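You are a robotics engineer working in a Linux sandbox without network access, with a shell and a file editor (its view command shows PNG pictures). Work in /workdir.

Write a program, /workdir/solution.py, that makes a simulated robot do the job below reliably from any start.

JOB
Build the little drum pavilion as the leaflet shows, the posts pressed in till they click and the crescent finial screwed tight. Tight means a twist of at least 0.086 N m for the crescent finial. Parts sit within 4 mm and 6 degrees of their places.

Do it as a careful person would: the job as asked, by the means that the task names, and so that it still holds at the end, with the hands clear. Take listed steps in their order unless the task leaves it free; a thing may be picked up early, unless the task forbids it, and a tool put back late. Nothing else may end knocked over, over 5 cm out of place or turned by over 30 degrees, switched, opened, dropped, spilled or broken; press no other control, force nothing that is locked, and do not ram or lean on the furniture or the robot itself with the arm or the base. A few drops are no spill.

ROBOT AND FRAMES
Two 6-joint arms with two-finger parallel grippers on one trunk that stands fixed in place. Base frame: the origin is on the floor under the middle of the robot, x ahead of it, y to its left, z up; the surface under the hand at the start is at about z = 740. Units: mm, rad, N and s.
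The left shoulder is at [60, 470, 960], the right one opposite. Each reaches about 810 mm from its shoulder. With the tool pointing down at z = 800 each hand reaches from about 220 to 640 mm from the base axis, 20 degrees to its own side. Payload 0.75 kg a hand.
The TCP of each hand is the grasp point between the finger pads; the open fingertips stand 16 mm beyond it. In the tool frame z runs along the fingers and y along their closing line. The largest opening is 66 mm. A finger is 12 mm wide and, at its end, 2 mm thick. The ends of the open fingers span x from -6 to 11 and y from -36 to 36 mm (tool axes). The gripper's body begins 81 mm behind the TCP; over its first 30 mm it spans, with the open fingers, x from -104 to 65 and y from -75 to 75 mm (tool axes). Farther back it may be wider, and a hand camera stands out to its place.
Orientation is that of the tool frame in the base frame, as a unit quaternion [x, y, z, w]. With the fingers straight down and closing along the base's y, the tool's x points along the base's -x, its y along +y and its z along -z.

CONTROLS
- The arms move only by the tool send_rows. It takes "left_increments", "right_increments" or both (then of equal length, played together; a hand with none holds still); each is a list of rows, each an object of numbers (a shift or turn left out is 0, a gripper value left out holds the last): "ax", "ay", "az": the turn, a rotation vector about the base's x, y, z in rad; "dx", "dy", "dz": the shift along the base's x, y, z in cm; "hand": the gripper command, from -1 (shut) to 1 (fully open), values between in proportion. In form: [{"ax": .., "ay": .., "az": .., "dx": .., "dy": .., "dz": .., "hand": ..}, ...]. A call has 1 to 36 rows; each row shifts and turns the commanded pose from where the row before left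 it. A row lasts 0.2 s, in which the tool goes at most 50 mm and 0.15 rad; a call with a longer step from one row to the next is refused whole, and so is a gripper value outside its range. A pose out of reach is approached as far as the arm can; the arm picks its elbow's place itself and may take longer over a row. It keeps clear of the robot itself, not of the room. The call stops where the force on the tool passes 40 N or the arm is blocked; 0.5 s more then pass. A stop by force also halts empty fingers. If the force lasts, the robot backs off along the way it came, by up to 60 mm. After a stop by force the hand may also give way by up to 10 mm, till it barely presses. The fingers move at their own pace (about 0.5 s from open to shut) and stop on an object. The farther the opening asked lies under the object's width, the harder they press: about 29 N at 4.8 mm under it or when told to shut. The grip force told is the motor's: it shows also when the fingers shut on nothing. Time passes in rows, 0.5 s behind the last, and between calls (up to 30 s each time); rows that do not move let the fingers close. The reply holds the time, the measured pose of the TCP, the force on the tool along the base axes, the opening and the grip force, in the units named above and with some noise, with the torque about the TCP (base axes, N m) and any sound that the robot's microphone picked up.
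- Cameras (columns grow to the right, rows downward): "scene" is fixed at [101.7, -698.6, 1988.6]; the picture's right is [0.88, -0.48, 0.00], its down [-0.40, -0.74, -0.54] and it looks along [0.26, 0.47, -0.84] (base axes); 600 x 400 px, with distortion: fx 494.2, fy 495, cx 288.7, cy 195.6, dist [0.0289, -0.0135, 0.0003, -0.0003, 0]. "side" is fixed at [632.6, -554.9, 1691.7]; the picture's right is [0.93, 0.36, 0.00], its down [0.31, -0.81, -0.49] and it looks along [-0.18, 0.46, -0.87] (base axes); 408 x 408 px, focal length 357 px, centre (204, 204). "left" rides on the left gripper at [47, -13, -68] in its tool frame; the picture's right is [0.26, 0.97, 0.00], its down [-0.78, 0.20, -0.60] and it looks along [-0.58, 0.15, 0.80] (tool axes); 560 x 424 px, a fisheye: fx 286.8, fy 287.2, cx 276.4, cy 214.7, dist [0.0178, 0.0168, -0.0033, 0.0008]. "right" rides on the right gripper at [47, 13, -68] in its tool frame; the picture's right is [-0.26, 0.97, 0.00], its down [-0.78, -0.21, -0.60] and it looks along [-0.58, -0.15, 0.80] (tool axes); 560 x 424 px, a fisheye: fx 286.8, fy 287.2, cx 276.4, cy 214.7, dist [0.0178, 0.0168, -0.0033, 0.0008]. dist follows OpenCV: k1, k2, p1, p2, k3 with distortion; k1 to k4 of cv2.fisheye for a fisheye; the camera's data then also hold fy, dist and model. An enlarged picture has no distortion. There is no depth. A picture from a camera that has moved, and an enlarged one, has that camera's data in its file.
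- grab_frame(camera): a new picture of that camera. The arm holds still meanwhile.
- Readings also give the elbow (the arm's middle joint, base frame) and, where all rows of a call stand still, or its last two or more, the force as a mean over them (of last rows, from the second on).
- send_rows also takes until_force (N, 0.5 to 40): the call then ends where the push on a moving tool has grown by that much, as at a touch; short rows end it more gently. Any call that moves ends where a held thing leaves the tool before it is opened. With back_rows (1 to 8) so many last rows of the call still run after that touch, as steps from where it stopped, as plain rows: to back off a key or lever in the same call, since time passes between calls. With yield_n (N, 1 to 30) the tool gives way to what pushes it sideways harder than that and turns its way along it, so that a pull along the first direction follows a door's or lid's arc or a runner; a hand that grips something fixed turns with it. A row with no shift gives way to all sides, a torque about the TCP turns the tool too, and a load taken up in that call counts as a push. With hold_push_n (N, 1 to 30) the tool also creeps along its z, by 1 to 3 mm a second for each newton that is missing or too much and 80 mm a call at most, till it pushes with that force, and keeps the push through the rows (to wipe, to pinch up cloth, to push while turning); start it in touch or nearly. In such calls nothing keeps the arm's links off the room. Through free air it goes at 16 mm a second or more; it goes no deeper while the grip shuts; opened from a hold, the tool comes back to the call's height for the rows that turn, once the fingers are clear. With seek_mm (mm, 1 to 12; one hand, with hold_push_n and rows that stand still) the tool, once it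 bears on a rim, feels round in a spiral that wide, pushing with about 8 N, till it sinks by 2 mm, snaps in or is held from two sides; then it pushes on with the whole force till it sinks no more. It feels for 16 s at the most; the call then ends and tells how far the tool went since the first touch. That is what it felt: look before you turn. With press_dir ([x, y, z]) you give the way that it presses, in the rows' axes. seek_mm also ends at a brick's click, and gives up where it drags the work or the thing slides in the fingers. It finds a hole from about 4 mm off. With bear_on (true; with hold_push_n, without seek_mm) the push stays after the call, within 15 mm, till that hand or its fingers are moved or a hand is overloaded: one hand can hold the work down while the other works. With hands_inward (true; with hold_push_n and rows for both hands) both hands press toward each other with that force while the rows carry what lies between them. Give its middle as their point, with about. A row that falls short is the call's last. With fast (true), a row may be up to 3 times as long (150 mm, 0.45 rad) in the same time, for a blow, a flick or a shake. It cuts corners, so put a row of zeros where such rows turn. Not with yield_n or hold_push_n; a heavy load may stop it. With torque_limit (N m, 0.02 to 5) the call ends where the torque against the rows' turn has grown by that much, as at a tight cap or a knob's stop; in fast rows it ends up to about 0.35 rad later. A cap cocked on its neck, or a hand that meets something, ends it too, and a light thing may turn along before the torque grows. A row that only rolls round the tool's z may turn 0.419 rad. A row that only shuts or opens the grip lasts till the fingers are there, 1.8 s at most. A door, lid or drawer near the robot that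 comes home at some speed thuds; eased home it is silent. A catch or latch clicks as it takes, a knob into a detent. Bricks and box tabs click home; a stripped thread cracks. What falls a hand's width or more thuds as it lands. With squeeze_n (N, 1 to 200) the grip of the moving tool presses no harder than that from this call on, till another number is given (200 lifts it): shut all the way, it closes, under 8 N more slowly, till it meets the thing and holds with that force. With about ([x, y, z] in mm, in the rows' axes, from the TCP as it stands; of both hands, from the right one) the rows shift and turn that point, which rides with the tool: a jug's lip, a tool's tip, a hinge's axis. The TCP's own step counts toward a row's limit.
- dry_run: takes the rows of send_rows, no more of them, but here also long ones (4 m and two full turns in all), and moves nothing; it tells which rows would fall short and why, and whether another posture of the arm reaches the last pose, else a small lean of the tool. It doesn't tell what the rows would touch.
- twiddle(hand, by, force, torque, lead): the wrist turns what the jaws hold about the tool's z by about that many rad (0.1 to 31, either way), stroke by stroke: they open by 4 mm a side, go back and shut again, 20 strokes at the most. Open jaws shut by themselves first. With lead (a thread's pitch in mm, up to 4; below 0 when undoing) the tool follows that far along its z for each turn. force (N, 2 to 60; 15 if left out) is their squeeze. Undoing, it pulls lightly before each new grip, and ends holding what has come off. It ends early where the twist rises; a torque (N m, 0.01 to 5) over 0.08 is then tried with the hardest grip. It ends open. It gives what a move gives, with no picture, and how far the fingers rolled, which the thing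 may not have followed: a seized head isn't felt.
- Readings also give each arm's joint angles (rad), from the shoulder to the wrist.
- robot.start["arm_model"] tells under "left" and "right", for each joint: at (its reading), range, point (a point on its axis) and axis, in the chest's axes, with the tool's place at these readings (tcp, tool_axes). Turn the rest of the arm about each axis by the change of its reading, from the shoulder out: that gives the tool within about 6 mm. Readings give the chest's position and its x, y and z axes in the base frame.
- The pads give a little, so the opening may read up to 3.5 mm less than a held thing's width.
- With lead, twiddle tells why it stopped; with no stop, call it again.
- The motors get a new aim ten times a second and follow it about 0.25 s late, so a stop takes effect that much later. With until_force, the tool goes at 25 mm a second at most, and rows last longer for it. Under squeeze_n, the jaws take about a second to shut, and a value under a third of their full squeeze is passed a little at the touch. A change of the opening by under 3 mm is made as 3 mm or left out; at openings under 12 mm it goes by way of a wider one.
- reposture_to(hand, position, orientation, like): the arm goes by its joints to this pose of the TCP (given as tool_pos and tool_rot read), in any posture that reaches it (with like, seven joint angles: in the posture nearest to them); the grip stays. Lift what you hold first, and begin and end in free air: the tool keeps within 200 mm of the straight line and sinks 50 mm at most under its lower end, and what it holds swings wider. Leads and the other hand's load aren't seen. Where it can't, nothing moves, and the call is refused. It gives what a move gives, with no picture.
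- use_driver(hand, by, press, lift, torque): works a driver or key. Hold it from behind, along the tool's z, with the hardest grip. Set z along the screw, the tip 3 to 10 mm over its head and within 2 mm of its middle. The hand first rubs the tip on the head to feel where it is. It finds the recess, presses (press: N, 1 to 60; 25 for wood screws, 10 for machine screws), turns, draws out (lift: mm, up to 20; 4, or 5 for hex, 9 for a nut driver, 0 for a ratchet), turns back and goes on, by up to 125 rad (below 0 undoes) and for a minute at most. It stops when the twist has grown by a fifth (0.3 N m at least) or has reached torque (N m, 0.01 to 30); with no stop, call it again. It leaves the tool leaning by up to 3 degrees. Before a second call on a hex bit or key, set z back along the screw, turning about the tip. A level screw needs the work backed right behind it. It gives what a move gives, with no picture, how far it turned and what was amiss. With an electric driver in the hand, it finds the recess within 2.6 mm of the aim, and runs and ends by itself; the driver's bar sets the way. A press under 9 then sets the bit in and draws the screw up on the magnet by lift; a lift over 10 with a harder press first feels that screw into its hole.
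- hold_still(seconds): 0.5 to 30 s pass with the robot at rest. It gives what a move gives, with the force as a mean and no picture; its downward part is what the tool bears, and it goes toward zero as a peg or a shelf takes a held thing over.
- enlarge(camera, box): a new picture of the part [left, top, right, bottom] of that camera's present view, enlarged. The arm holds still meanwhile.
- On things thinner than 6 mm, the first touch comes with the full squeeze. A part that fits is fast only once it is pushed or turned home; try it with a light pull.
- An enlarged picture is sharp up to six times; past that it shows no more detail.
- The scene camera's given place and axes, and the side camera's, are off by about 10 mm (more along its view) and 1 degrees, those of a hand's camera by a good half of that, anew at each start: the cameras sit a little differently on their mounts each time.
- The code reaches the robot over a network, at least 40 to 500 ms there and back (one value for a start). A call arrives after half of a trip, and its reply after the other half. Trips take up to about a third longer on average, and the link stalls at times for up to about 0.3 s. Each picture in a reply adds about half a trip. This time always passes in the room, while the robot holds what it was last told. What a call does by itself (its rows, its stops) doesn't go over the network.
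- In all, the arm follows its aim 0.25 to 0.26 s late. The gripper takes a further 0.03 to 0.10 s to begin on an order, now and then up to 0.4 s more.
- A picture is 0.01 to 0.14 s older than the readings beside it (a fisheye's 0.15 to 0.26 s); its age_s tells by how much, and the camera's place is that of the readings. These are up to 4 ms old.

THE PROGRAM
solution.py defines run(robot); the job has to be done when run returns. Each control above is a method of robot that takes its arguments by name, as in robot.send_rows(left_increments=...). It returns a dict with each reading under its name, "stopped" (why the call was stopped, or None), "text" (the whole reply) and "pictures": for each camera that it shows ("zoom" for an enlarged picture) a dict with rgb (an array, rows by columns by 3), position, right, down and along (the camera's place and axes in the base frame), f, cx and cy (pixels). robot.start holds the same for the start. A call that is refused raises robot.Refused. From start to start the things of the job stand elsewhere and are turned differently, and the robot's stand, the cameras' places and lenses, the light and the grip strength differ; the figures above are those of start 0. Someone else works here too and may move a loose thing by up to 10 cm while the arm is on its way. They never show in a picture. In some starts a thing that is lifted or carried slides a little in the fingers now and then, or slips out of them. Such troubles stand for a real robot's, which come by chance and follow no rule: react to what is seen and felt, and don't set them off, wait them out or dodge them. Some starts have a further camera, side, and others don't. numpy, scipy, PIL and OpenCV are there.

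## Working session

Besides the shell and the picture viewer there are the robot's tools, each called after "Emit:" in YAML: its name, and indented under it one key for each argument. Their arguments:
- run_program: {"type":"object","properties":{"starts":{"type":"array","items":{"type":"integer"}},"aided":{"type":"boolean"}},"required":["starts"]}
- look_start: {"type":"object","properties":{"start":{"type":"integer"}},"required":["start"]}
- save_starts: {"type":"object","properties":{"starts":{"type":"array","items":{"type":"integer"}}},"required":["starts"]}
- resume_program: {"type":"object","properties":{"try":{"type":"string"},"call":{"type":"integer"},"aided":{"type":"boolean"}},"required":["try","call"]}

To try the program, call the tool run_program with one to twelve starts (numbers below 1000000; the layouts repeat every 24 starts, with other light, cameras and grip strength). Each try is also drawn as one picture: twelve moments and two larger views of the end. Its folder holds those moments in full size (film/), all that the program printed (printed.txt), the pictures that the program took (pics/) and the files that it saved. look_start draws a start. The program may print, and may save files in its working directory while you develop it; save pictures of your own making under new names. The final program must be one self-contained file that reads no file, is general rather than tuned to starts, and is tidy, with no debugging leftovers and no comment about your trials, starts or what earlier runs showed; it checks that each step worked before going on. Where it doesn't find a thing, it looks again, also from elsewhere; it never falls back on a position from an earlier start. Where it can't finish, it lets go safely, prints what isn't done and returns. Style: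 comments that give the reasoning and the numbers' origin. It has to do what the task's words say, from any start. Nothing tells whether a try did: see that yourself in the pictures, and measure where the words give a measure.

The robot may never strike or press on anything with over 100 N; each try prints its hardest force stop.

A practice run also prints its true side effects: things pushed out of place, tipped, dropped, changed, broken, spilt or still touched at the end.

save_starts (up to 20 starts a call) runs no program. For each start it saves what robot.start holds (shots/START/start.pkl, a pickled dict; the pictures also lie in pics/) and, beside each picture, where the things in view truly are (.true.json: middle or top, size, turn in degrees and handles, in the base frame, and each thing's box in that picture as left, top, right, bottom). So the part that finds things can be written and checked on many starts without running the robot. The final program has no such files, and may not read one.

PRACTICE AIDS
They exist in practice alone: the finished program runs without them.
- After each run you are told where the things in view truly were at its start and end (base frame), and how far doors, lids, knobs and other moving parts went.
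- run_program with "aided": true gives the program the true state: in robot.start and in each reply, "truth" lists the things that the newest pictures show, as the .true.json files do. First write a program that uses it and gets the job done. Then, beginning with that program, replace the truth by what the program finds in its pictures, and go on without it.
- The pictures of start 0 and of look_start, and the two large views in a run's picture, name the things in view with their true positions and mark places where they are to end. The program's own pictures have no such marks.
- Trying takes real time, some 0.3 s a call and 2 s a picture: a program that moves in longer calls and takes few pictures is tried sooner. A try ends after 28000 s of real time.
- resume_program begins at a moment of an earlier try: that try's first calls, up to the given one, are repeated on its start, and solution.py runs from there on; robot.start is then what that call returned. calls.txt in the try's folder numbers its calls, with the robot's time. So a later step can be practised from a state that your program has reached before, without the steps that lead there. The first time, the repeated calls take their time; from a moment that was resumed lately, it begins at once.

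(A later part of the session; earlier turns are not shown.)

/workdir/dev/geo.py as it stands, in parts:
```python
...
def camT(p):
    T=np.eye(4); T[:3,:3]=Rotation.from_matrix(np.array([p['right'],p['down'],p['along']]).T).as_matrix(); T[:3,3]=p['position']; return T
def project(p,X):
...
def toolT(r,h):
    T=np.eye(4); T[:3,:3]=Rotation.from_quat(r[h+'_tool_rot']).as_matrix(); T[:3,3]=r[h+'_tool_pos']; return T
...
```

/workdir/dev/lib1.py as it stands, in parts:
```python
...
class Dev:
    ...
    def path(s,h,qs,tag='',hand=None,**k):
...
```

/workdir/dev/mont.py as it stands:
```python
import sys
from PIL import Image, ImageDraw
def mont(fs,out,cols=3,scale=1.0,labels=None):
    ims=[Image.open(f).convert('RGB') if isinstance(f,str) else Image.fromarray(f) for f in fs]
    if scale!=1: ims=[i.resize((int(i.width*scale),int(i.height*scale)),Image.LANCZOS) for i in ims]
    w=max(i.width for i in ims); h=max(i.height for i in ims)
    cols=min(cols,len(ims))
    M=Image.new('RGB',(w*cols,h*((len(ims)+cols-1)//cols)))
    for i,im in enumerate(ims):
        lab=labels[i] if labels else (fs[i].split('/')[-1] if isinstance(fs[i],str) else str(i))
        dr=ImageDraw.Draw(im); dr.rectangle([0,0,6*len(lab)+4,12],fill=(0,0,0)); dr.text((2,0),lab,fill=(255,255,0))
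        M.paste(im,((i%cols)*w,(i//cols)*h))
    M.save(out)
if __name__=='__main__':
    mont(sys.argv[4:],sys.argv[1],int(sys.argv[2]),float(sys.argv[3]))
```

View /workdir/tmp/a.png

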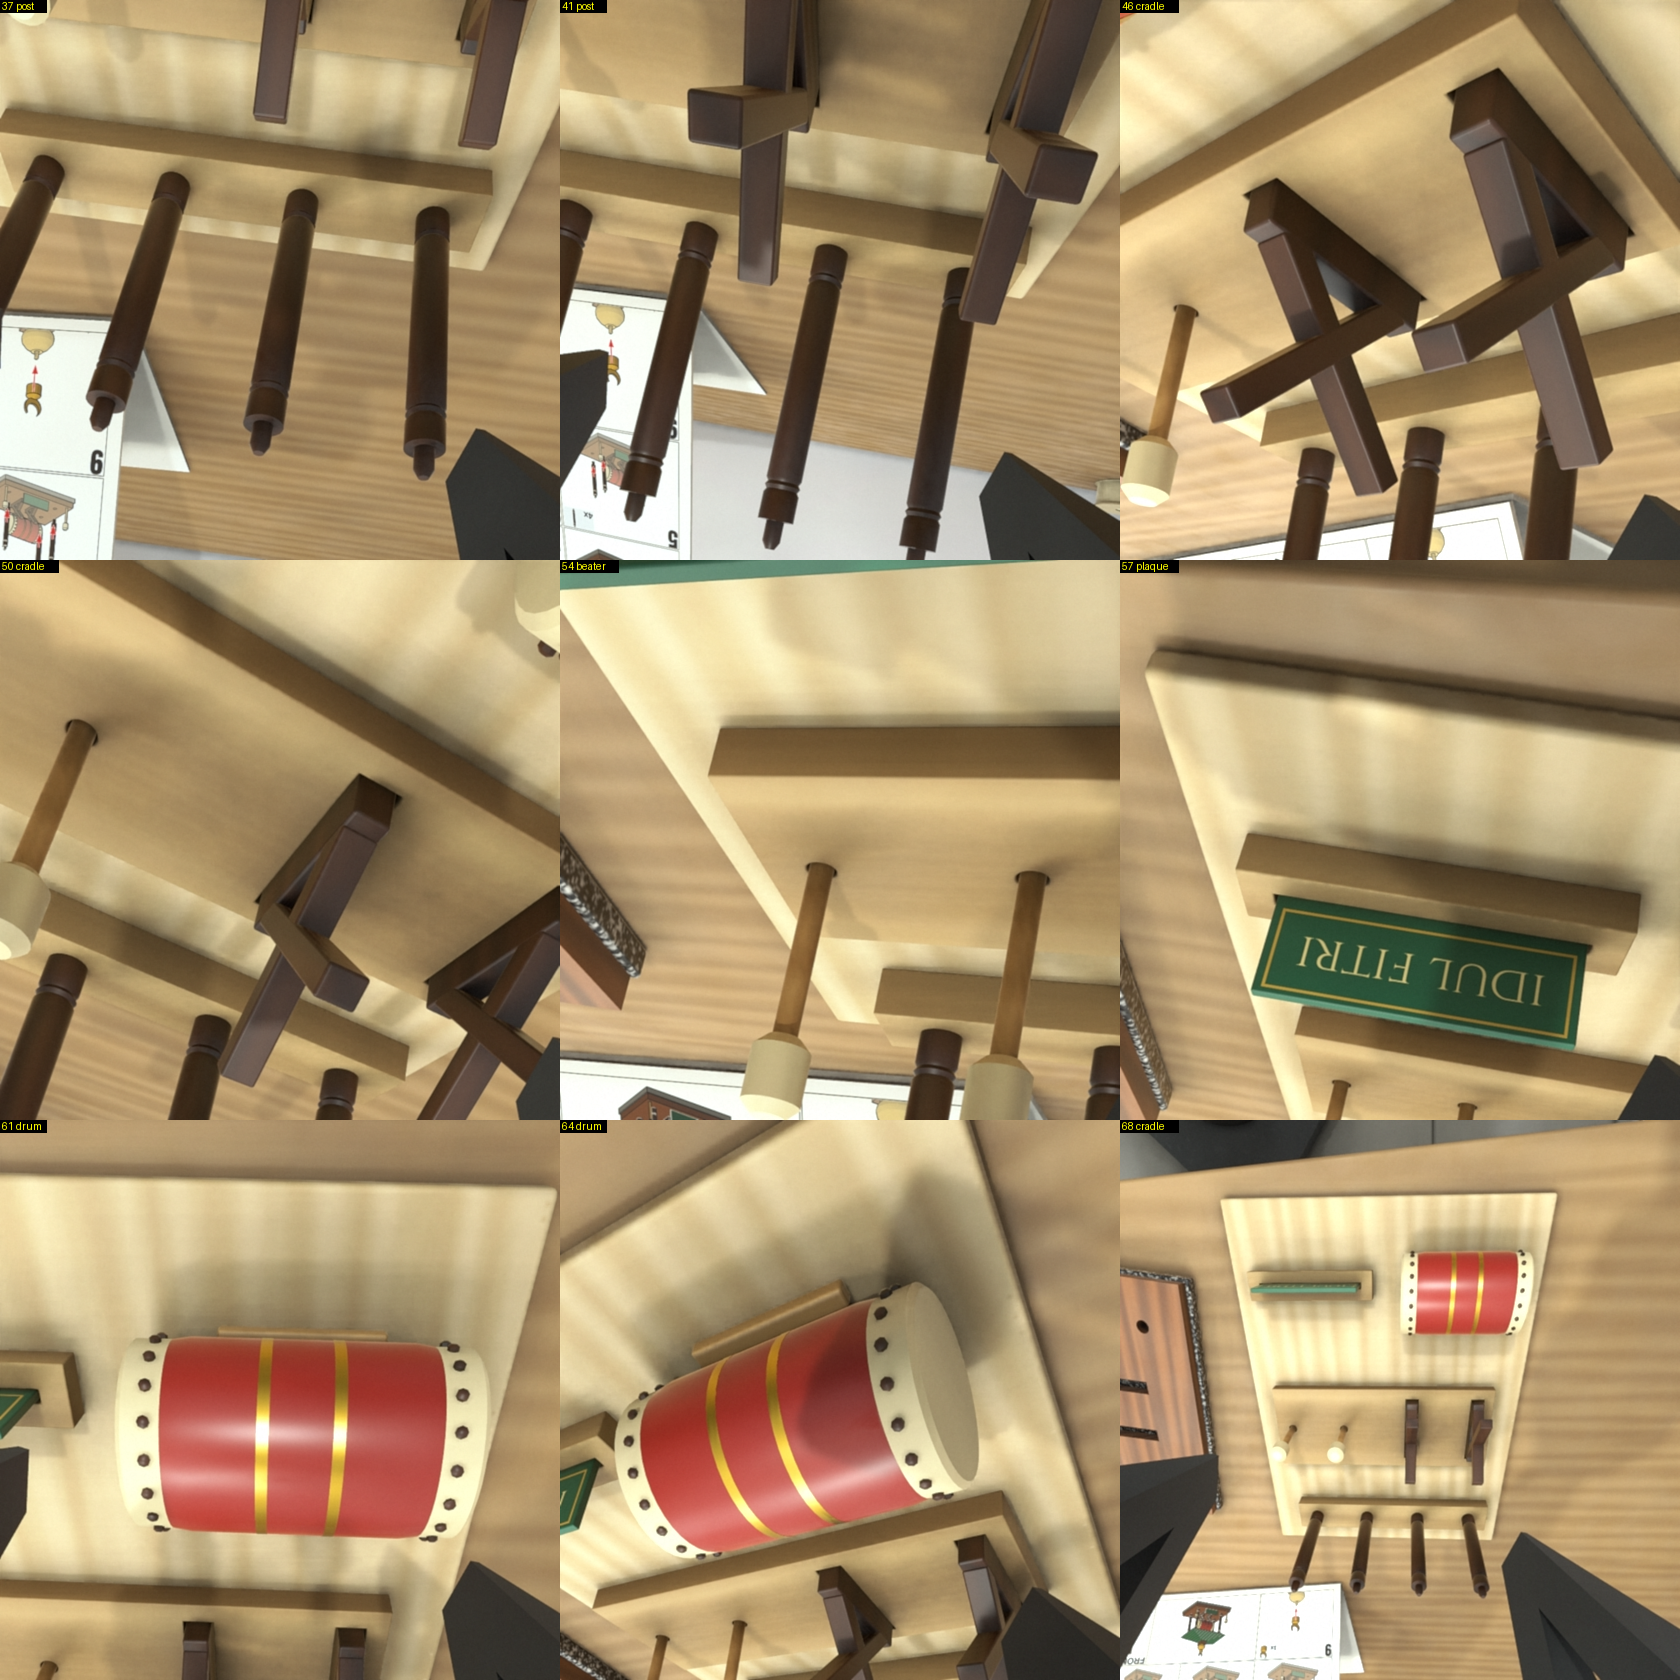

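View /workdir/tmp/b.png

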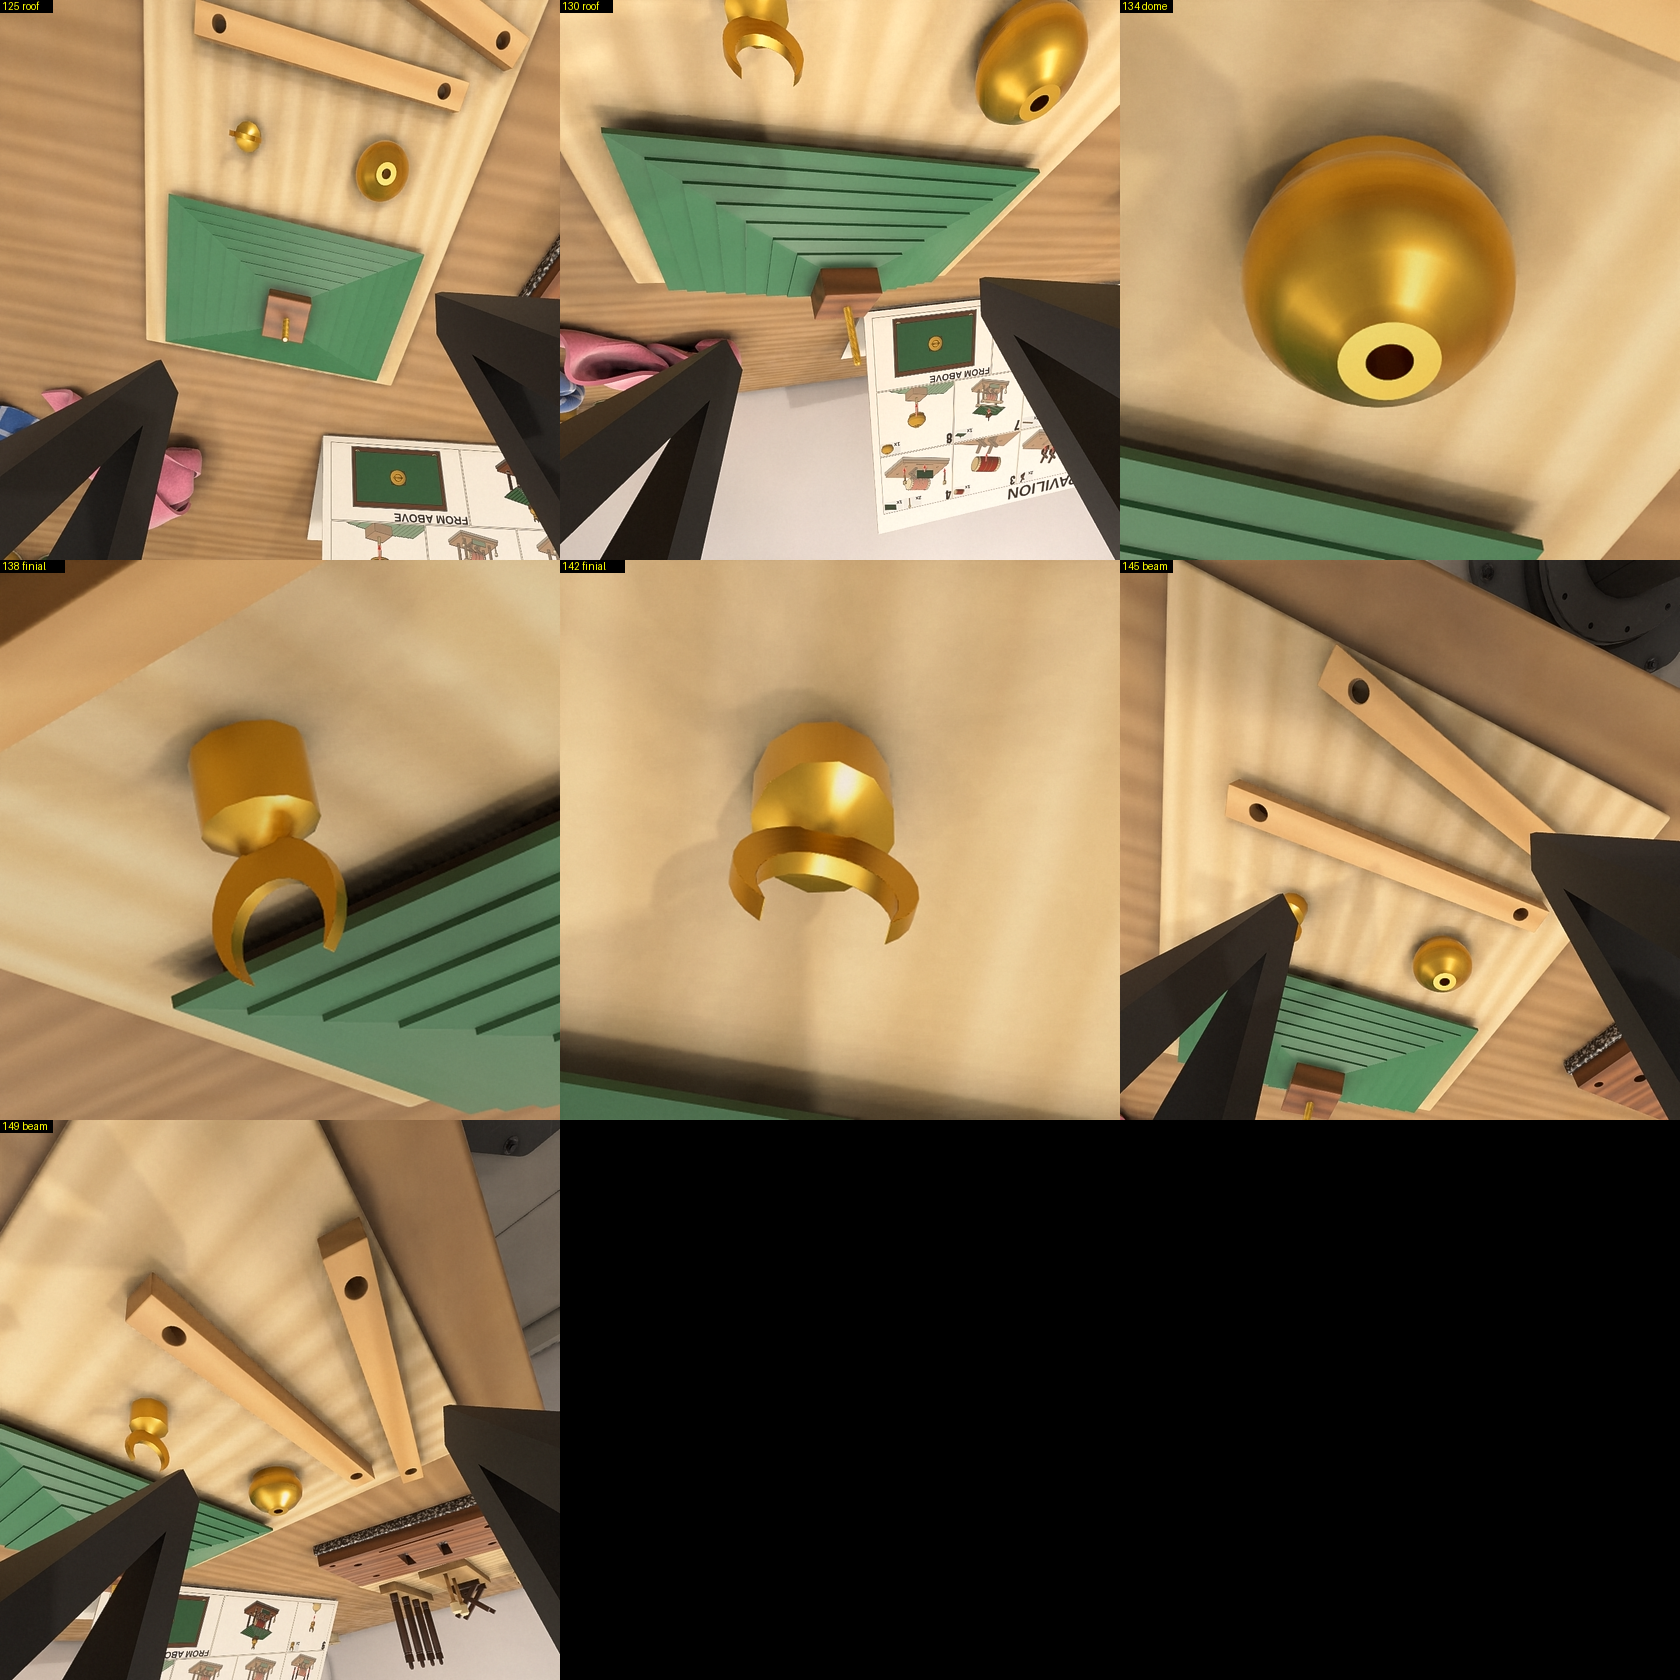

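View /workdir/tmp/c.png

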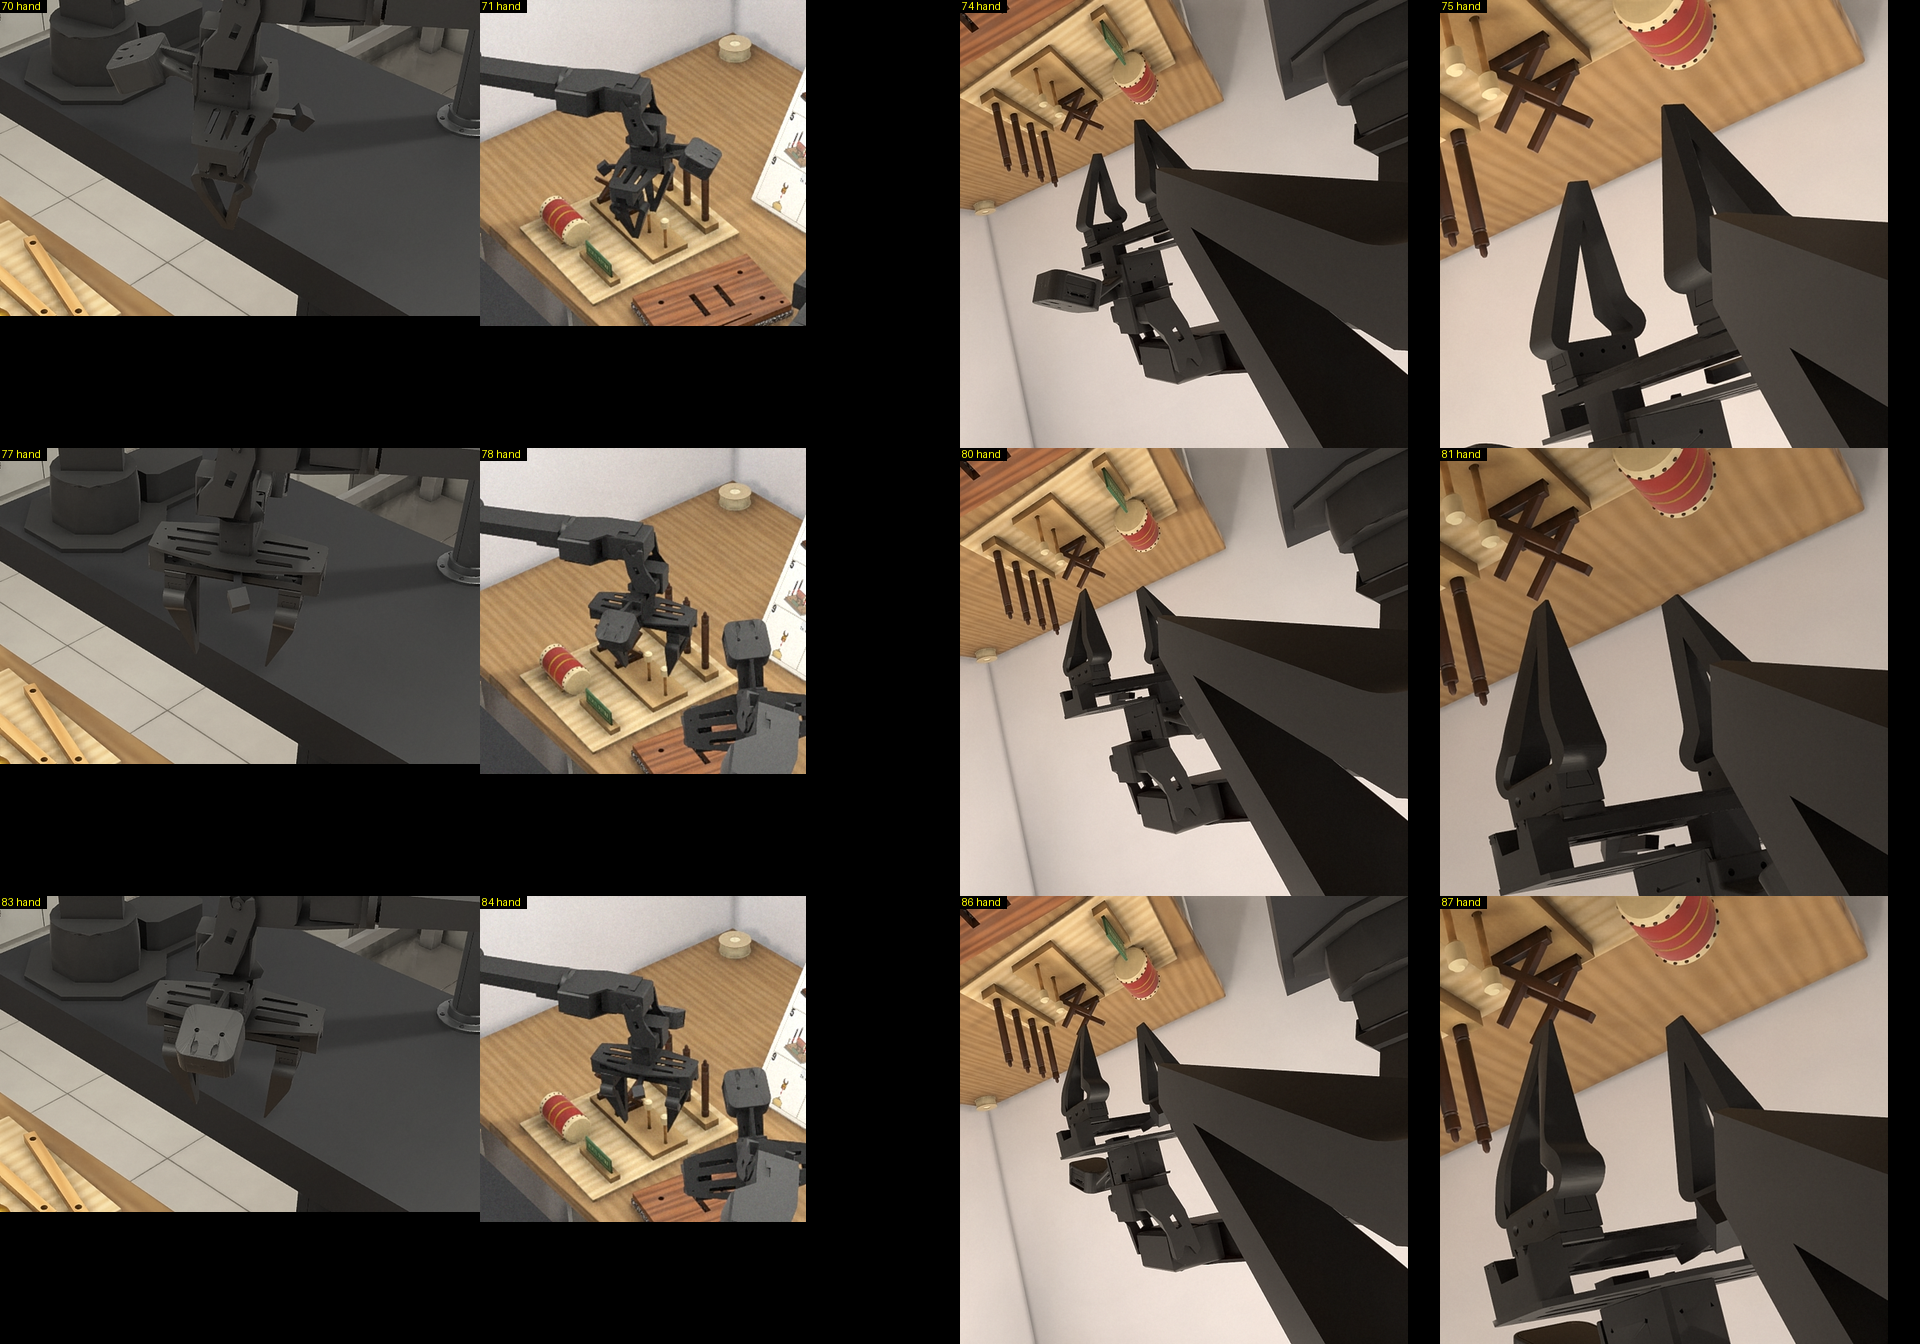

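```bash
mkdir -p /workdir/src && cd /workdir && cat > src/a_geometry.py <<'E'
import cv2
import numpy as np
from scipy.spatial import ConvexHull
from scipy.spatial.transform import Rotation

# ---------------------------------------------------------------------------
# Poses and solids (mm and rad; a pose is a 4 x 4 matrix)
# ---------------------------------------------------------------------------
DEG = np.pi / 180
UP = np.array([0.0, 0.0, 1.0])
inv, norm = np.linalg.inv, np.linalg.norm


def frame(turn=(0, 0, 0), shift=(0, 0, 0)):
    pose = np.eye(4)
    pose[:3, :3] = cv2.Rodrigues(np.array(turn, float))[0]
    pose[:3, 3] = shift
    return pose


def at(x=0.0, y=0.0, z=0.0, yaw=0.0):
    return frame((0, 0, yaw), (x, y, z))


def nudge(step):
    """The pose for six numbers: a rotation vector and a shift."""
    return frame(step[:3], step[3:])


def six(pose):
    return np.r_[Rotation.from_matrix(pose[:3, :3]).as_rotvec(), pose[:3, 3]]


def apply(pose, points):
    return np.asarray(points, float) @ pose[:3, :3].T + pose[:3, 3]


def unit(v):
    return v / (norm(v, axis=-1, keepdims=True) + 1e-12)


def wrap(angle):
    return (angle + np.pi) % (2 * np.pi) - np.pi


def yaw_of(pose):
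    return np.arctan2(pose[1, 0], pose[0, 0])


def lean_of(pose):
    return np.arccos(np.clip(pose[2, 2], -1, 1))


def between(a, b, share):
    """The pose that share of the straight way from a to b."""
    pose = frame(six(b @ inv(a))[:3] * share) @ a
    pose[:3, 3] = a[:3, 3] + share * (b[:3, 3] - a[:3, 3])
    return pose


def spread(turn, shift):
    """A pose's covariance from standard deviations in degrees and mm."""
    return np.diag(np.r_[np.ones(3) * turn * DEG, np.ones(3) * shift] ** 2)


class Solid:
    """A convex body. Its tone tells how its outline differs from what lies behind it."""

    def __init__(self, points, tone=None):
        self.points, self.tone = np.array(points, float), tone
        hull = ConvexHull(self.points)
        self.planes = np.unique(hull.equations.round(5), axis=0)
        face, side = np.nonzero(hull.neighbors > np.arange(len(hull.neighbors))[:, None])
        normals = np.stack([hull.equations[face, :3], hull.equations[hull.neighbors[face, side], :3]], 1)
        ends = np.stack([hull.simplices[face, (side + 1) % 3], hull.simplices[face, (side + 2) % 3]], 1)
        bent = norm(normals[:, 0] - normals[:, 1], axis=1) > 1e-4
        self.edges, self.normals = self.points[ends[bent]], normals[bent]
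        self.middle = self.points.mean(0)
        self.radius = norm(self.points - self.middle, axis=1).max()

    def moved(self, pose):
        return Solid(apply(pose, self.points), self.tone)

    def outline(self, eye):
        """The edges between a face that the eye sees and one that it doesn't."""
        seen = np.einsum("ekj,ej->ek", self.normals, eye - self.edges[:, 0]) > 0
        return self.edges[seen[:, 0] != seen[:, 1]]

    def gap(self, points):
        """About how far each point lies outside (below 0: inside)."""
        return (points @ self.planes[:, :3].T + self.planes[:, 3]).max(-1)

    def entry(self, eye, points, margin):
        """Where the rays from the eye enter the swollen body (1 is at the point; inf: they miss)."""
        rate = (points - eye) @ self.planes[:, :3].T + 1e-12
        cut = (margin - self.planes[:, 3] - self.planes[:, :3] @ eye) / rate
        first = np.where(rate < 0, cut, -np.inf).max(1)
        last = np.where(rate > 0, cut, np.inf).min(1)
        return np.where((first < last) & (last > 0), first, np.inf)


class Rim:
    """A closed line on a flat face, such as the mouth of a hole, seen only from the face's side."""

    def __init__(self, points, tone, normal=UP):
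        points = np.array(points, float)
        self.edges = np.stack([points, np.roll(points, 1, 0)], 1)
        self.middle, self.tone, self.normal = points.mean(0), tone, np.array(normal, float)

    def outline(self, eye):
        return self.edges if unit(eye - self.middle) @ self.normal > 0.12 else self.edges[:0]


class Shape:
    def __init__(self, solids, rims=()):
        self.solids, self.rims = list(solids), list(rims)
        self.points = np.vstack([solid.points for solid in self.solids])
        self.middle = (self.points.min(0) + self.points.max(0)) / 2
        self.radius = norm(self.points - self.middle, axis=1).max()

    def gap(self, points):
        return np.min([solid.gap(points) for solid in self.solids], 0)


def rectangle(length, width, z, x=0.0, y=0.0):
    return [(x + a * length / 2, y + b * width / 2, z) for a, b in ((1, 1), (-1, 1), (-1, -1), (1, -1))]


def circle(radius, z, x=0.0, y=0.0, sides=24):
    angles = np.arange(sides) * 2 * np.pi / sides
    return [(x + radius * np.cos(a), y + radius * np.sin(a), z) for a in angles]


def block(length, width, foot, top, x=0.0, y=0.0, tone=None):
    return Solid(rectangle(length, width, foot, x, y) + rectangle(length, width, top, x, y), tone)


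def turned(profile, tone=None):
    """A convex piece of lathe work from (radius, height) pairs."""
    return Solid([point for radius, z in profile for point in circle(radius, z)], tone)
E
cat > src/c_vision.py <<'E'
# ---------------------------------------------------------------------------
# Pictures, and the fitting of a shape's outline to their edges
# ---------------------------------------------------------------------------
# A tone weighs the logarithms of red, green and blue so that a thing scores higher than its
# surroundings. Only differences across an edge are used: exposure and colour cast cancel.
# The second number is the least difference that counts as an edge; the wood's grain stays under it.
TONES = {
    "dark": ((-0.5, -0.4, -0.1), 0.20),
    "green": ((-1.0, 1.0, 0.0), 0.14),
    "red": ((1.0, -1.2, 0.0), 0.16),
    "gold": ((0.6, 0.3, -1.0), 0.16),
    "any": (None, 0.07),
}
DIRECTIONS = 16


class Picture:
    def __init__(self, data, camera):
        self.camera, self.rgb = camera, np.ascontiguousarray(data["rgb"])
        self.size = np.array(self.rgb.shape[1::-1])
        self.focal = np.array([data["f"], data.get("fy", data["f"])], float)
        self.centre = np.array([data["cx"], data["cy"]], float)
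        self.model, self.dist = data.get("model"), np.array(data.get("dist", np.zeros(5)), float)
        self.told = np.eye(4)
        axes = np.array([data["right"], data["down"], data["along"]]).T
        self.told[:3, :3], self.told[:3, 3] = Rotation.from_matrix(axes).as_matrix(), data["position"]
        # The 12 grey levels keep the grain of nearly black pixels out of the logarithm.
        self.smooth = cv2.GaussianBlur(self.rgb.astype(np.float32), (0, 0), 0.8) + 12
        self.log = np.log(self.smooth)
        self.tables = {}

    def project(self, points):
        """Pixels of points that are given in the camera's frame."""
        side, depth = points[..., :2], points[..., 2:]
        if self.model == "fisheye":
            radius = norm(side, axis=-1, keepdims=True) + 1e-9
            angle = np.minimum(np.arctan2(radius, depth), 1.6)
            flat = side / radius * angle * np.polyval(np.r_[self.dist[::-1], 1], angle ** 2)
        else:
            flat = side / np.maximum(depth, 1e-3)
            if self.model:  # the tangential terms stay under 0.2 px
                flat = flat * np.polyval([*self.dist[[4, 1, 0]], 1], np.minimum((flat ** 2).sum(-1, keepdims=True), 1))
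        return self.centre + self.focal * flat

    def rays(self, pixels):
        """Unit rays in the camera's frame."""
        flat = (np.asarray(pixels, float) - self.centre) / self.focal
        seen = radius = norm(flat, axis=-1, keepdims=True) + 1e-9
        terms = np.r_[self.dist[::-1], 1] if self.model == "fisheye" else [*self.dist[[4, 1, 0]], 1]
        for _ in range(6):
            radius = seen / np.polyval(terms, radius ** 2)
        angle = radius if self.model == "fisheye" else np.arctan(radius)
        return np.concatenate([flat / seen * np.sin(angle), np.cos(angle)], -1)

    def shows(self, pixels, border=4):
        inside = ((pixels > border) & (pixels < self.size - 1 - border)).all(-1)
        if self.model == "fisheye":  # the lens leaves the corners black
            inside &= norm((pixels - self.centre) / self.focal, axis=-1) < 1.1
        return inside

    def sample(self, image, pixels):
        pixels = pixels.astype(np.float32)
        return cv2.remap(image, pixels[..., 0], pixels[..., 1], cv2.INTER_LINEAR, borderMode=cv2.BORDER_REPLICATE)

    def distances(self, tone):
        """For each outward direction, every pixel's distance to the next edge of that tone."""
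        if tone not in self.tables:
            weights, least = TONES[tone]
            # A step of height h, blurred as here, has a slope of about h / 3.2 a pixel; Sobel gives 8 times it.
            dx, dy = (cv2.Sobel(self.log, cv2.CV_32F, a, 1 - a) * (-0.4 / least) for a in (1, 0))
            if weights is None:
                best = np.argmax(dx ** 2 + dy ** 2, -1)[..., None]
                dx, dy = (np.take_along_axis(d, best, -1)[..., 0] for d in (dx, dy))
            else:
                dx, dy = dx @ np.float32(weights), dy @ np.float32(weights)
            rows, cols = np.nonzero(cv2.Canny(np.int16(dx * 100), np.int16(dy * 100), 80, 130, L2gradient=True))
            angle = np.arctan2(dy[rows, cols], dx[rows, cols])
            tables = []
            for k in range(DIRECTIONS // (2 if weights is None else 1)):
                along = np.cos(angle - k * 2 * np.pi / DIRECTIONS)
                alike = (np.abs(along) if weights is None else along) > np.cos(24 * DEG)
                free = np.ones(dx.shape, np.uint8)
                free[rows[alike], cols[alike]] = 0
                tables.append(cv2.distanceTransform(free, cv2.DIST_L2, 3))
            self.tables[tone] = np.array(tables)
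        return self.tables[tone]


class Outline:
    """Points on a shape's visible outline in one picture, for its pose in the camera's frame."""

    def __init__(self, picture, shape, pose, screens=(), count=260, border=4):
        eye = inv(pose)[:3, 3]
        pieces = [piece for piece in shape.solids + shape.rims if piece.tone]
        edges = [piece.outline(eye) for piece in pieces]
        owner = np.repeat(np.arange(len(pieces)), [len(e) for e in edges])
        edges = np.vstack(edges)
        along = edges[:, 1] - edges[:, 0]
        # About one point for each pixel at first; they are thinned out once the hidden ones are gone.
        length = np.cumsum(norm(unit(edges[:, 1] - eye) - unit(edges[:, 0] - eye), axis=1)) * picture.focal[0]
        marks = np.arange(0, length[-1], max(1.5, length[-1] / 3000))
        index = np.searchsorted(length, marks)
        share = (length[index] - marks) / (np.diff(length, prepend=0)[index] + 1e-9)
        points, along, owner = edges[index, 1] - share[:, None] * along[index], along[index], owner[index]
        keep = np.nonzero(picture.shows(picture.project(apply(pose, points)), border))[0]
        keep = keep[::len(keep) // (2 * count) + 1]
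        self.expected = len(keep)
        for solid in shape.solids:
            entry = solid.entry(eye, points[keep], -0.05)
            hidden = entry < 0.999
            if solid.tone:  # an outline before a piece of the same stuff hardly shows
                alike = np.array([isinstance(p, Solid) and p is not solid and p.tone == solid.tone for p in pieces])
                hidden |= alike[owner[keep]] & np.isfinite(solid.entry(eye, points[keep], 0.1))
            keep = keep[~hidden]
        for screen, place, margin in screens:
            local = inv(place) @ pose
            for solid in screen.solids:
                keep = keep[solid.entry(apply(local, eye), apply(local, points[keep]), margin) > 0.999]
        keep = keep[::len(keep) // count + 1]
        self.points, owner = points[keep], owner[keep]
        self.tones = np.array([piece.tone for piece in pieces])[owner]
        outward = unit(np.cross(along[keep], self.points - eye))
        middles = np.array([piece.middle for piece in pieces])[owner]
        outward *= np.sign(((self.points - middles) * outward).sum(1))[:, None]
        self.pixels = picture.project(apply(pose, self.points))
        tangent = unit(picture.project(apply(pose, self.points + 0.05 * unit(along[keep]))) - self.pixels)
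        self.normals = tangent[:, ::-1] * (1, -1)
        beyond = picture.project(apply(pose, self.points + 0.05 * outward)) - self.pixels
        self.normals *= np.sign((self.normals * beyond).sum(1))[:, None]
        self.scale = picture.focal[0] / norm(self.points - eye, axis=1)  # pixels for each mm
        self.picture, self.pose = picture, pose

    def slopes(self):
        """How the pixels move with a nudge of the pose: points x 2 x 6."""
        steps = np.diag([1e-4] * 3 + [1e-2] * 3)
        moved = [self.picture.project(apply(self.pose @ nudge(step), self.points)) for step in steps]
        return np.stack([(pixels - self.pixels) / step.sum() for pixels, step in zip(moved, steps)], -1)

    def misses(self, pixels):
        """Distances to the next fitting edge, for many trial outlines at once."""
        width, height = self.picture.size
        cols, rows = np.rint(pixels[..., 0]).astype(int), np.rint(pixels[..., 1]).astype(int)
        spots = rows.clip(0, height - 1) * width + cols.clip(0, width - 1)
        heading = np.rint(np.arctan2(self.normals[:, 1], self.normals[:, 0]) * DIRECTIONS / (2 * np.pi)).astype(int)
        result = np.empty(spots.shape, np.float32)
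        for tone in set(self.tones):
            tables, mine = self.picture.distances(tone), self.tones == tone
            result[..., mine] = tables.ravel()[spots[..., mine] + heading[mine] % len(tables) * width * height]
        return result

    def offsets(self, reach):
        """How far outward of each point the best edge lies, finer than a pixel (nan: there is none)."""
        steps = np.arange(-reach - 3, reach + 4)
        line = self.pixels[:, None] + steps[:, None] * self.normals[:, None]
        beside = (self.normals[:, ::-1] * (1, -1))[:, None]
        colour = sum(self.picture.sample(self.picture.smooth, line + k * beside) for k in (-1, 0, 1)) / 3
        drop = np.log(colour[:, :-4] / colour[:, 4:])
        strength = np.empty(drop.shape[:2])
        for tone in set(self.tones):
            (weights, least), mine = TONES[tone], self.tones == tone
            strength[mine] = (np.abs(drop[mine]).max(-1) if weights is None else drop[mine] @ weights) / least
        # The edge is placed by the plain colours, as their logarithm would draw it toward the dark side.
        slope = norm(colour[:, 1:-3] - colour[:, 3:-1], axis=-1)
        before, here, after = slope[:, :-2], slope[:, 1:-1], slope[:, 2:]
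        peak = (here >= before) & (here > after) & (strength[:, 1:-1] > 0.8)
        place = steps[3:-3] + 0.5 * (after - before) / np.maximum(2 * here - before - after, 1e-6)
        merit = np.where(peak, np.minimum(strength[:, 1:-1], 4) / (1 + (2 * steps[3:-3] / reach) ** 2), 0)
        best = merit.argmax(1)
        each = np.arange(len(best))
        return np.where(merit[each, best] > 0, place[each, best], np.nan)


def search(outline, covariance):
    """The nudge, within the covariance, that lays the outline on most edges: a shrinking random search."""
    slopes = outline.slopes() @ np.linalg.cholesky(covariance + 1e-12 * np.eye(6))
    _, sizes, axes = np.linalg.svd(slopes.reshape(-1, 6), full_matrices=False)
    sizes = sizes / np.sqrt(len(slopes))  # pixels for one standard deviation along each axis
    if sizes[0] < 1.2:
        return np.zeros(6)
    slopes = (slopes @ axes.T).reshape(-1, 6).astype(np.float32)
    dice = np.random.default_rng(0)
    trials = dice.normal(size=(2500, 6)) * np.where(sizes > sizes[0] / 4, 1.25, 0.6)
    reach = max(sizes[0] / 2, 3)
    while True:
        pixels = outline.pixels.astype(np.float32) + (np.float32(trials) @ slopes.T).reshape(len(trials), -1, 2)
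        cost = np.minimum(outline.misses(pixels) / reach, 1).mean(1) + 0.005 * (trials ** 2).sum(1)
        best = trials[np.argsort(cost)[:40]]
        if reach < 2.5:
            return np.linalg.cholesky(covariance + 1e-12 * np.eye(6)) @ axes.T @ best[0]
        reach *= 0.7
        scatter = np.minimum(0.4 * reach / (sizes + 1e-9), 0.6) * dice.uniform(0.3, 1.3, (600, 1))
        trials = np.vstack([best, best[(40 * dice.random(600) ** 2).astype(int)] + dice.normal(size=(600, 6)) * scatter])


class Fit:
    """A shape's pose in a camera's frame, fitted from a guess and the guess's covariance.

    support is the share of the outline that lies on edges. weight and pull tell what the picture
    alone says of a nudge d of the fitted pose: its cost is d.weight.d / 2 - pull.d.
    """

    def __init__(self, picture, shape, guess, covariance, screens=()):
        self.pose, self.support, self.count = guess, 0.0, 0
        self.outline = Outline(picture, shape, guess, screens, count=150)
        if len(self.outline.points) < 15:
            return
        self.pose = guess @ nudge(search(self.outline, covariance))
        prior = inv(covariance + 1e-12 * np.eye(6))
        for reach in (5, 3, 2):
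            self.outline = outline = Outline(picture, shape, self.pose, screens)
            offsets = outline.offsets(reach) if len(outline.points) else np.zeros(0)
            found = np.isfinite(offsets)
            if found.sum() < 12:
                self.support = 0.0
                return
            slopes = np.einsum("ni,nij->nj", outline.normals, outline.slopes())[found]
            # An edge is good to half a pixel and the shapes to 0.12 mm; neighbours err alike,
            # so a whole outline counts as about 30 separate measurements.
            error = np.hypot(0.5, 0.12 * outline.scale[found])
            offsets, step, moved = offsets[found], np.zeros(6), six(inv(guess) @ self.pose)
            for slack in (reach, reach / 2, 1, 1):
                rest = offsets - slopes @ step
                trust = min(1, 30 / len(found)) / error ** 2 / (1 + (rest / (1.5 * slack * error)) ** 2) ** 2
                self.weight = (slopes.T * trust) @ slopes
                step = np.linalg.solve(self.weight + prior, (slopes.T * trust) @ offsets - prior @ moved)
            rest = offsets - slopes @ step
            self.pose, self.pull = self.pose @ nudge(step), (slopes.T * trust) @ rest
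            self.count = int((np.abs(rest) < 2.2 * error).sum())
            self.support = self.count / len(found)
        moved = six(inv(guess) @ self.pose)
        self.surprise = np.sqrt(moved @ prior @ moved)
E
cat > dev/base.py <<'E'
import sys,glob,pickle,json,time
sys.path.insert(0,'/workdir/dev')
from mont import mont
for _f in sorted(glob.glob('/workdir/src/[a-y]_*.py')): exec(compile(open(_f).read(),_f,'exec'))
np.set_printoptions(suppress=True,linewidth=220,precision=2)
cv2.setNumThreads(1)
import geo
def sixd(T): x=six(T); x[:3]/=DEG; return x
def load(run): return pickle.load(open(f'/workdir/runs/{run}/log.pkl','rb'))
def draw(pic,outs,im=None,k=1):
    im=(pic.rgb if im is None else im).copy()
    if k!=1: im=cv2.resize(im,None,fx=k,fy=k,interpolation=cv2.INTER_CUBIC)
    for o,c in outs:
        for u in o.pixels: cv2.circle(im,tuple(int(v) for v in np.rint(((u+.5)*k-.5)*16)),12,c,-1,cv2.LINE_AA,4)
    return im
def truths(L):
    out={}
    for t in L[0][2]['truth']: out.setdefault(t['name'].split()[-1],[]).append(t)
    return out
def tpose(t,z=None): return at(t['centre'][0],t['centre'][1],t['foot_top_z'][0] if z is None else z,t['yaw']*DEG)
def adj(T):
    R,p=T[:3,:3],T[:3,3]; A=np.zeros((6,6)); A[:3,:3]=A[3:,3:]=R; A[3:,:3]=np.cross(np.eye(3),p)@R; return A
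def refine(shape_fn,p0,views,fixed=(),rounds=3,sig=3.,verbose=True):
    """views: [picture,guess,cov,screens,pose]; joint fit of the shape's numbers"""
    p=dict(p0); names=[k for k in p if k not in fixed]
    from scipy.spatial import cKDTree
    for it in range(rounds):
        sh=shape_fn(**p); alt=[shape_fn(**dict(p,**{k:p[k]+.15})) for k in names]
        A=np.eye(len(names))/sig**2; b=np.array([p0[k]-p[k] for k in names])/sig**2; sup=[]
        for v in views:
            pic,guess,cov,scr=v[:4]
            f=Fit(pic,sh,guess,cov,scr); sup.append(f.support); v[4:]=[f]
            if f.support<.25: continue
            o=Outline(pic,sh,f.pose,scr,count=600); off=o.offsets(7 if it==0 else 3); ok=np.isfinite(off)
            J=np.einsum('ni,nij->nj',o.normals,o.slopes()); K=[]
            for a in alt:
                o2=Outline(pic,a,f.pose,(),count=3000,border=-20); d,i=cKDTree(o2.points).query(o.points)
                K.append(((o2.pixels[i]-o.pixels)*o2.normals[i]).sum(1)/.15*((o2.normals[i]*o.normals).sum(1)>.995))
            J=np.c_[J,np.array(K).T][ok]; off=off[ok]; w=1/(1+(off/(3 if it==0 else 1))**2)**2*4*.2
            H=(J.T*w)@J; g=(J.T*w)@off; H[:6,:6]+=inv(cov); g[:6]-=inv(cov)@six(inv(guess)@f.pose)
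            S=H[6:,:6]@inv(H[:6,:6]); A+=H[6:,6:]-S@H[:6,6:]; b+=g[6:]-S@g[:6]
        d=np.linalg.solve(A,b)
        for k,x in zip(names,d): p[k]+=x
    if verbose: print(' '.join('%s=%.2f(%.2f)'%(k,p[k],s) for k,s in zip(names,np.sqrt(np.diag(inv(A))))),'support',np.array(sup))
    return p
E
cat > dev/a2.py <<'E'
exec(open('/workdir/dev/base.py').read())
def base(L=220,W=144,px=75,py=36,pr=5,bx=98,by=60,br=3.6,sx=23,sw=12,sl=56,qy=59,ql=82,qw=4.5):
    rims=[Rim(circle(pr,0,a*px,b*py),'dark') for a in(1,-1) for b in(1,-1)]+[Rim(circle(br,0,a*bx,-by),'dark') for a in(1,-1)]
    rims+=[Rim(rectangle(sw,sl,0,a*sx),'dark') for a in(1,-1)]+[Rim(rectangle(ql,qw,0,0,-qy),'dark'),Rim(rectangle(L,W,0),'any')]
    return Shape([block(L,W,-14,0),block(226,150,-26,-14)],rims)
if __name__=='__main__':
  views=[];meta=[]
  for run in('003_start2','004_start2','004_start9'):
    L=load(run); B=tpose(truths(L)['base'][0],766)
    for e in L:
        if e[0]=='pic' and e[3]['tag'] in('base','cal'):
            pic=Picture(e[3],e[1]); T=geo.toolT(e[2],e[1]); A=adj(inv(B)@T)
            if e[3]['box'] is None: g=inv(pic.told)@B; cov=A@spread(2.5,5)@A.T
            else: g=f.pose; cov=spread(.5,1.5)
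            t=time.time(); f=Fit(pic,base(),g,cov); dt=time.time()-t
            views.append([pic,f.pose,spread(1,3),()]); meta.append((run,e))
  print(dt)
  import inspect
  p=refine(base,{k:v.default for k,v in inspect.signature(base).parameters.items()},[v for v,m in zip(views,meta) if m[1][3]['box'] is not None],fixed=('px',))
  p2=refine(base,p,[v for v,m in zip(views,meta) if m[1][3]['box'] is None],fixed=('px',),rounds=1)
  pickle.dump([(m[0],m[1][1],m[1][2],v[0].told,v[4].pose,v[4].support,m[1][3]['box'],m[1][3].get('cmd')) for v,m in zip(views,meta)],open('tmp/basefits.pkl','wb'))
  print(np.array([sixd(views[i][4].pose@inv(views[i-1][4].pose)) for i in range(len(views)) if meta[i][1][3]['box'] is not None]).T)
  mont([draw(v[0],[(v[4].outline,(0,255,0))]) for v in views[11:17]],'tmp/a.png',3,.7)
E
time python3 dev/a2.py
```

```text
0.18387961387634277
L=219.79(0.09) W=143.76(0.08) py=35.98(0.04) pr=5.01(0.02) bx=98.02(0.06) by=59.97(0.06) br=3.67(0.03) sx=23.00(0.02) sw=11.15(0.04) sl=57.30(0.09) qy=58.97(0.04) ql=81.55(0.16) qw=4.13(0.03) support [0.92 0.84 0.98 0.98 0.98 0.94 0.83 0.96 0.93 0.91 0.89 0.98 0.87 0.93 0.99 0.84 0.87 0.96 0.92 0.83 0.8  0.89 0.91 0.92 0.98 0.8  0.92 0.9 ]
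L=219.89(0.11) W=143.89(0.09) py=36.02(0.04) pr=4.85(0.03) bx=98.03(0.08) by=59.97(0.07) br=3.47(0.05) sx=23.01(0.02) sw=11.06(0.04) sl=57.26(0.09) qy=59.00(0.04) ql=81.49(0.18) qw=4.04(0.04) support [0.92 0.95 0.88 0.96 0.92 0.88 0.99 0.96 0.84 0.98 0.91 0.9  0.92 0.96 0.97 0.97 0.91 0.85 0.93 0.94 0.9  0.86 0.97 0.86 0.91 0.97 0.83 0.84 0.94 0.92 0.89 0.81 0.87 0.91 0.91 0.98 0.8  0.88 0.93]
[[ 0.05  0.22  0.11  0.06 -0.08 -0.36 -0.06 -0.08  0.01 -0.08 -0.16 -0.09  0.15 -0.09 -0.07 -0.15 -0.1  -0.14 -0.04 -0.    0.04 -0.04 -0.07 -0.13  0.22 -0.01 -0.15  0.32]
 [-0.13  0.1   0.18 -0.02  0.11  0.06  0.06  0.02  0.1   0.07  0.16  0.1   0.02  0.01  0.09  0.11  0.09  0.15  0.02 -0.02  0.16  0.03  0.09  0.13  0.05 -0.05  0.11  0.1 ]
 [ 0.03  0.07 -0.04  0.14  0.02 -0.03 -0.11 -0.    0.01  0.01  0.1   0.02  0.01  0.01  0.03  0.    0.02  0.06 -0.02 -0.2  -0.05  0.01  0.09  0.03 -0.05 -0.04  0.05  0.09]
 [ 0.95  0.23 -0.18 -0.03 -0.09  0.01  0.11  0.2  -0.25 -0.03 -0.29 -0.21  0.11  0.5   0.15  0.06 -0.06 -0.35  0.29  0.98 -0.56  0.11 -0.26 -0.27 -0.74  0.34 -0.25 -0.53]
 [ 0.56  1.25  0.67  0.32 -0.12 -1.26  0.51  0.05  1.07 -0.25 -0.49 -0.03  0.73  0.13  0.16 -0.7   0.03 -0.39 -0.04  1.27 -0.26 -0.12 -0.03 -0.35  0.14 -0.17 -0.3   3.05]
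 [-0.2  -1.73 -0.15  0.28 -0.09 -0.11  0.06 -0.36 -0.02 -0.29 -0.16 -0.2   0.   -0.05 -0.24 -0.49  0.15  0.1  -0.24 -0.04 -0.39  0.32  0.03  0.05 -0.65 -0.04 -0.02 -0.48]]
real	0m19.267s
user	0m29.362s
sys	0m4.585s
```

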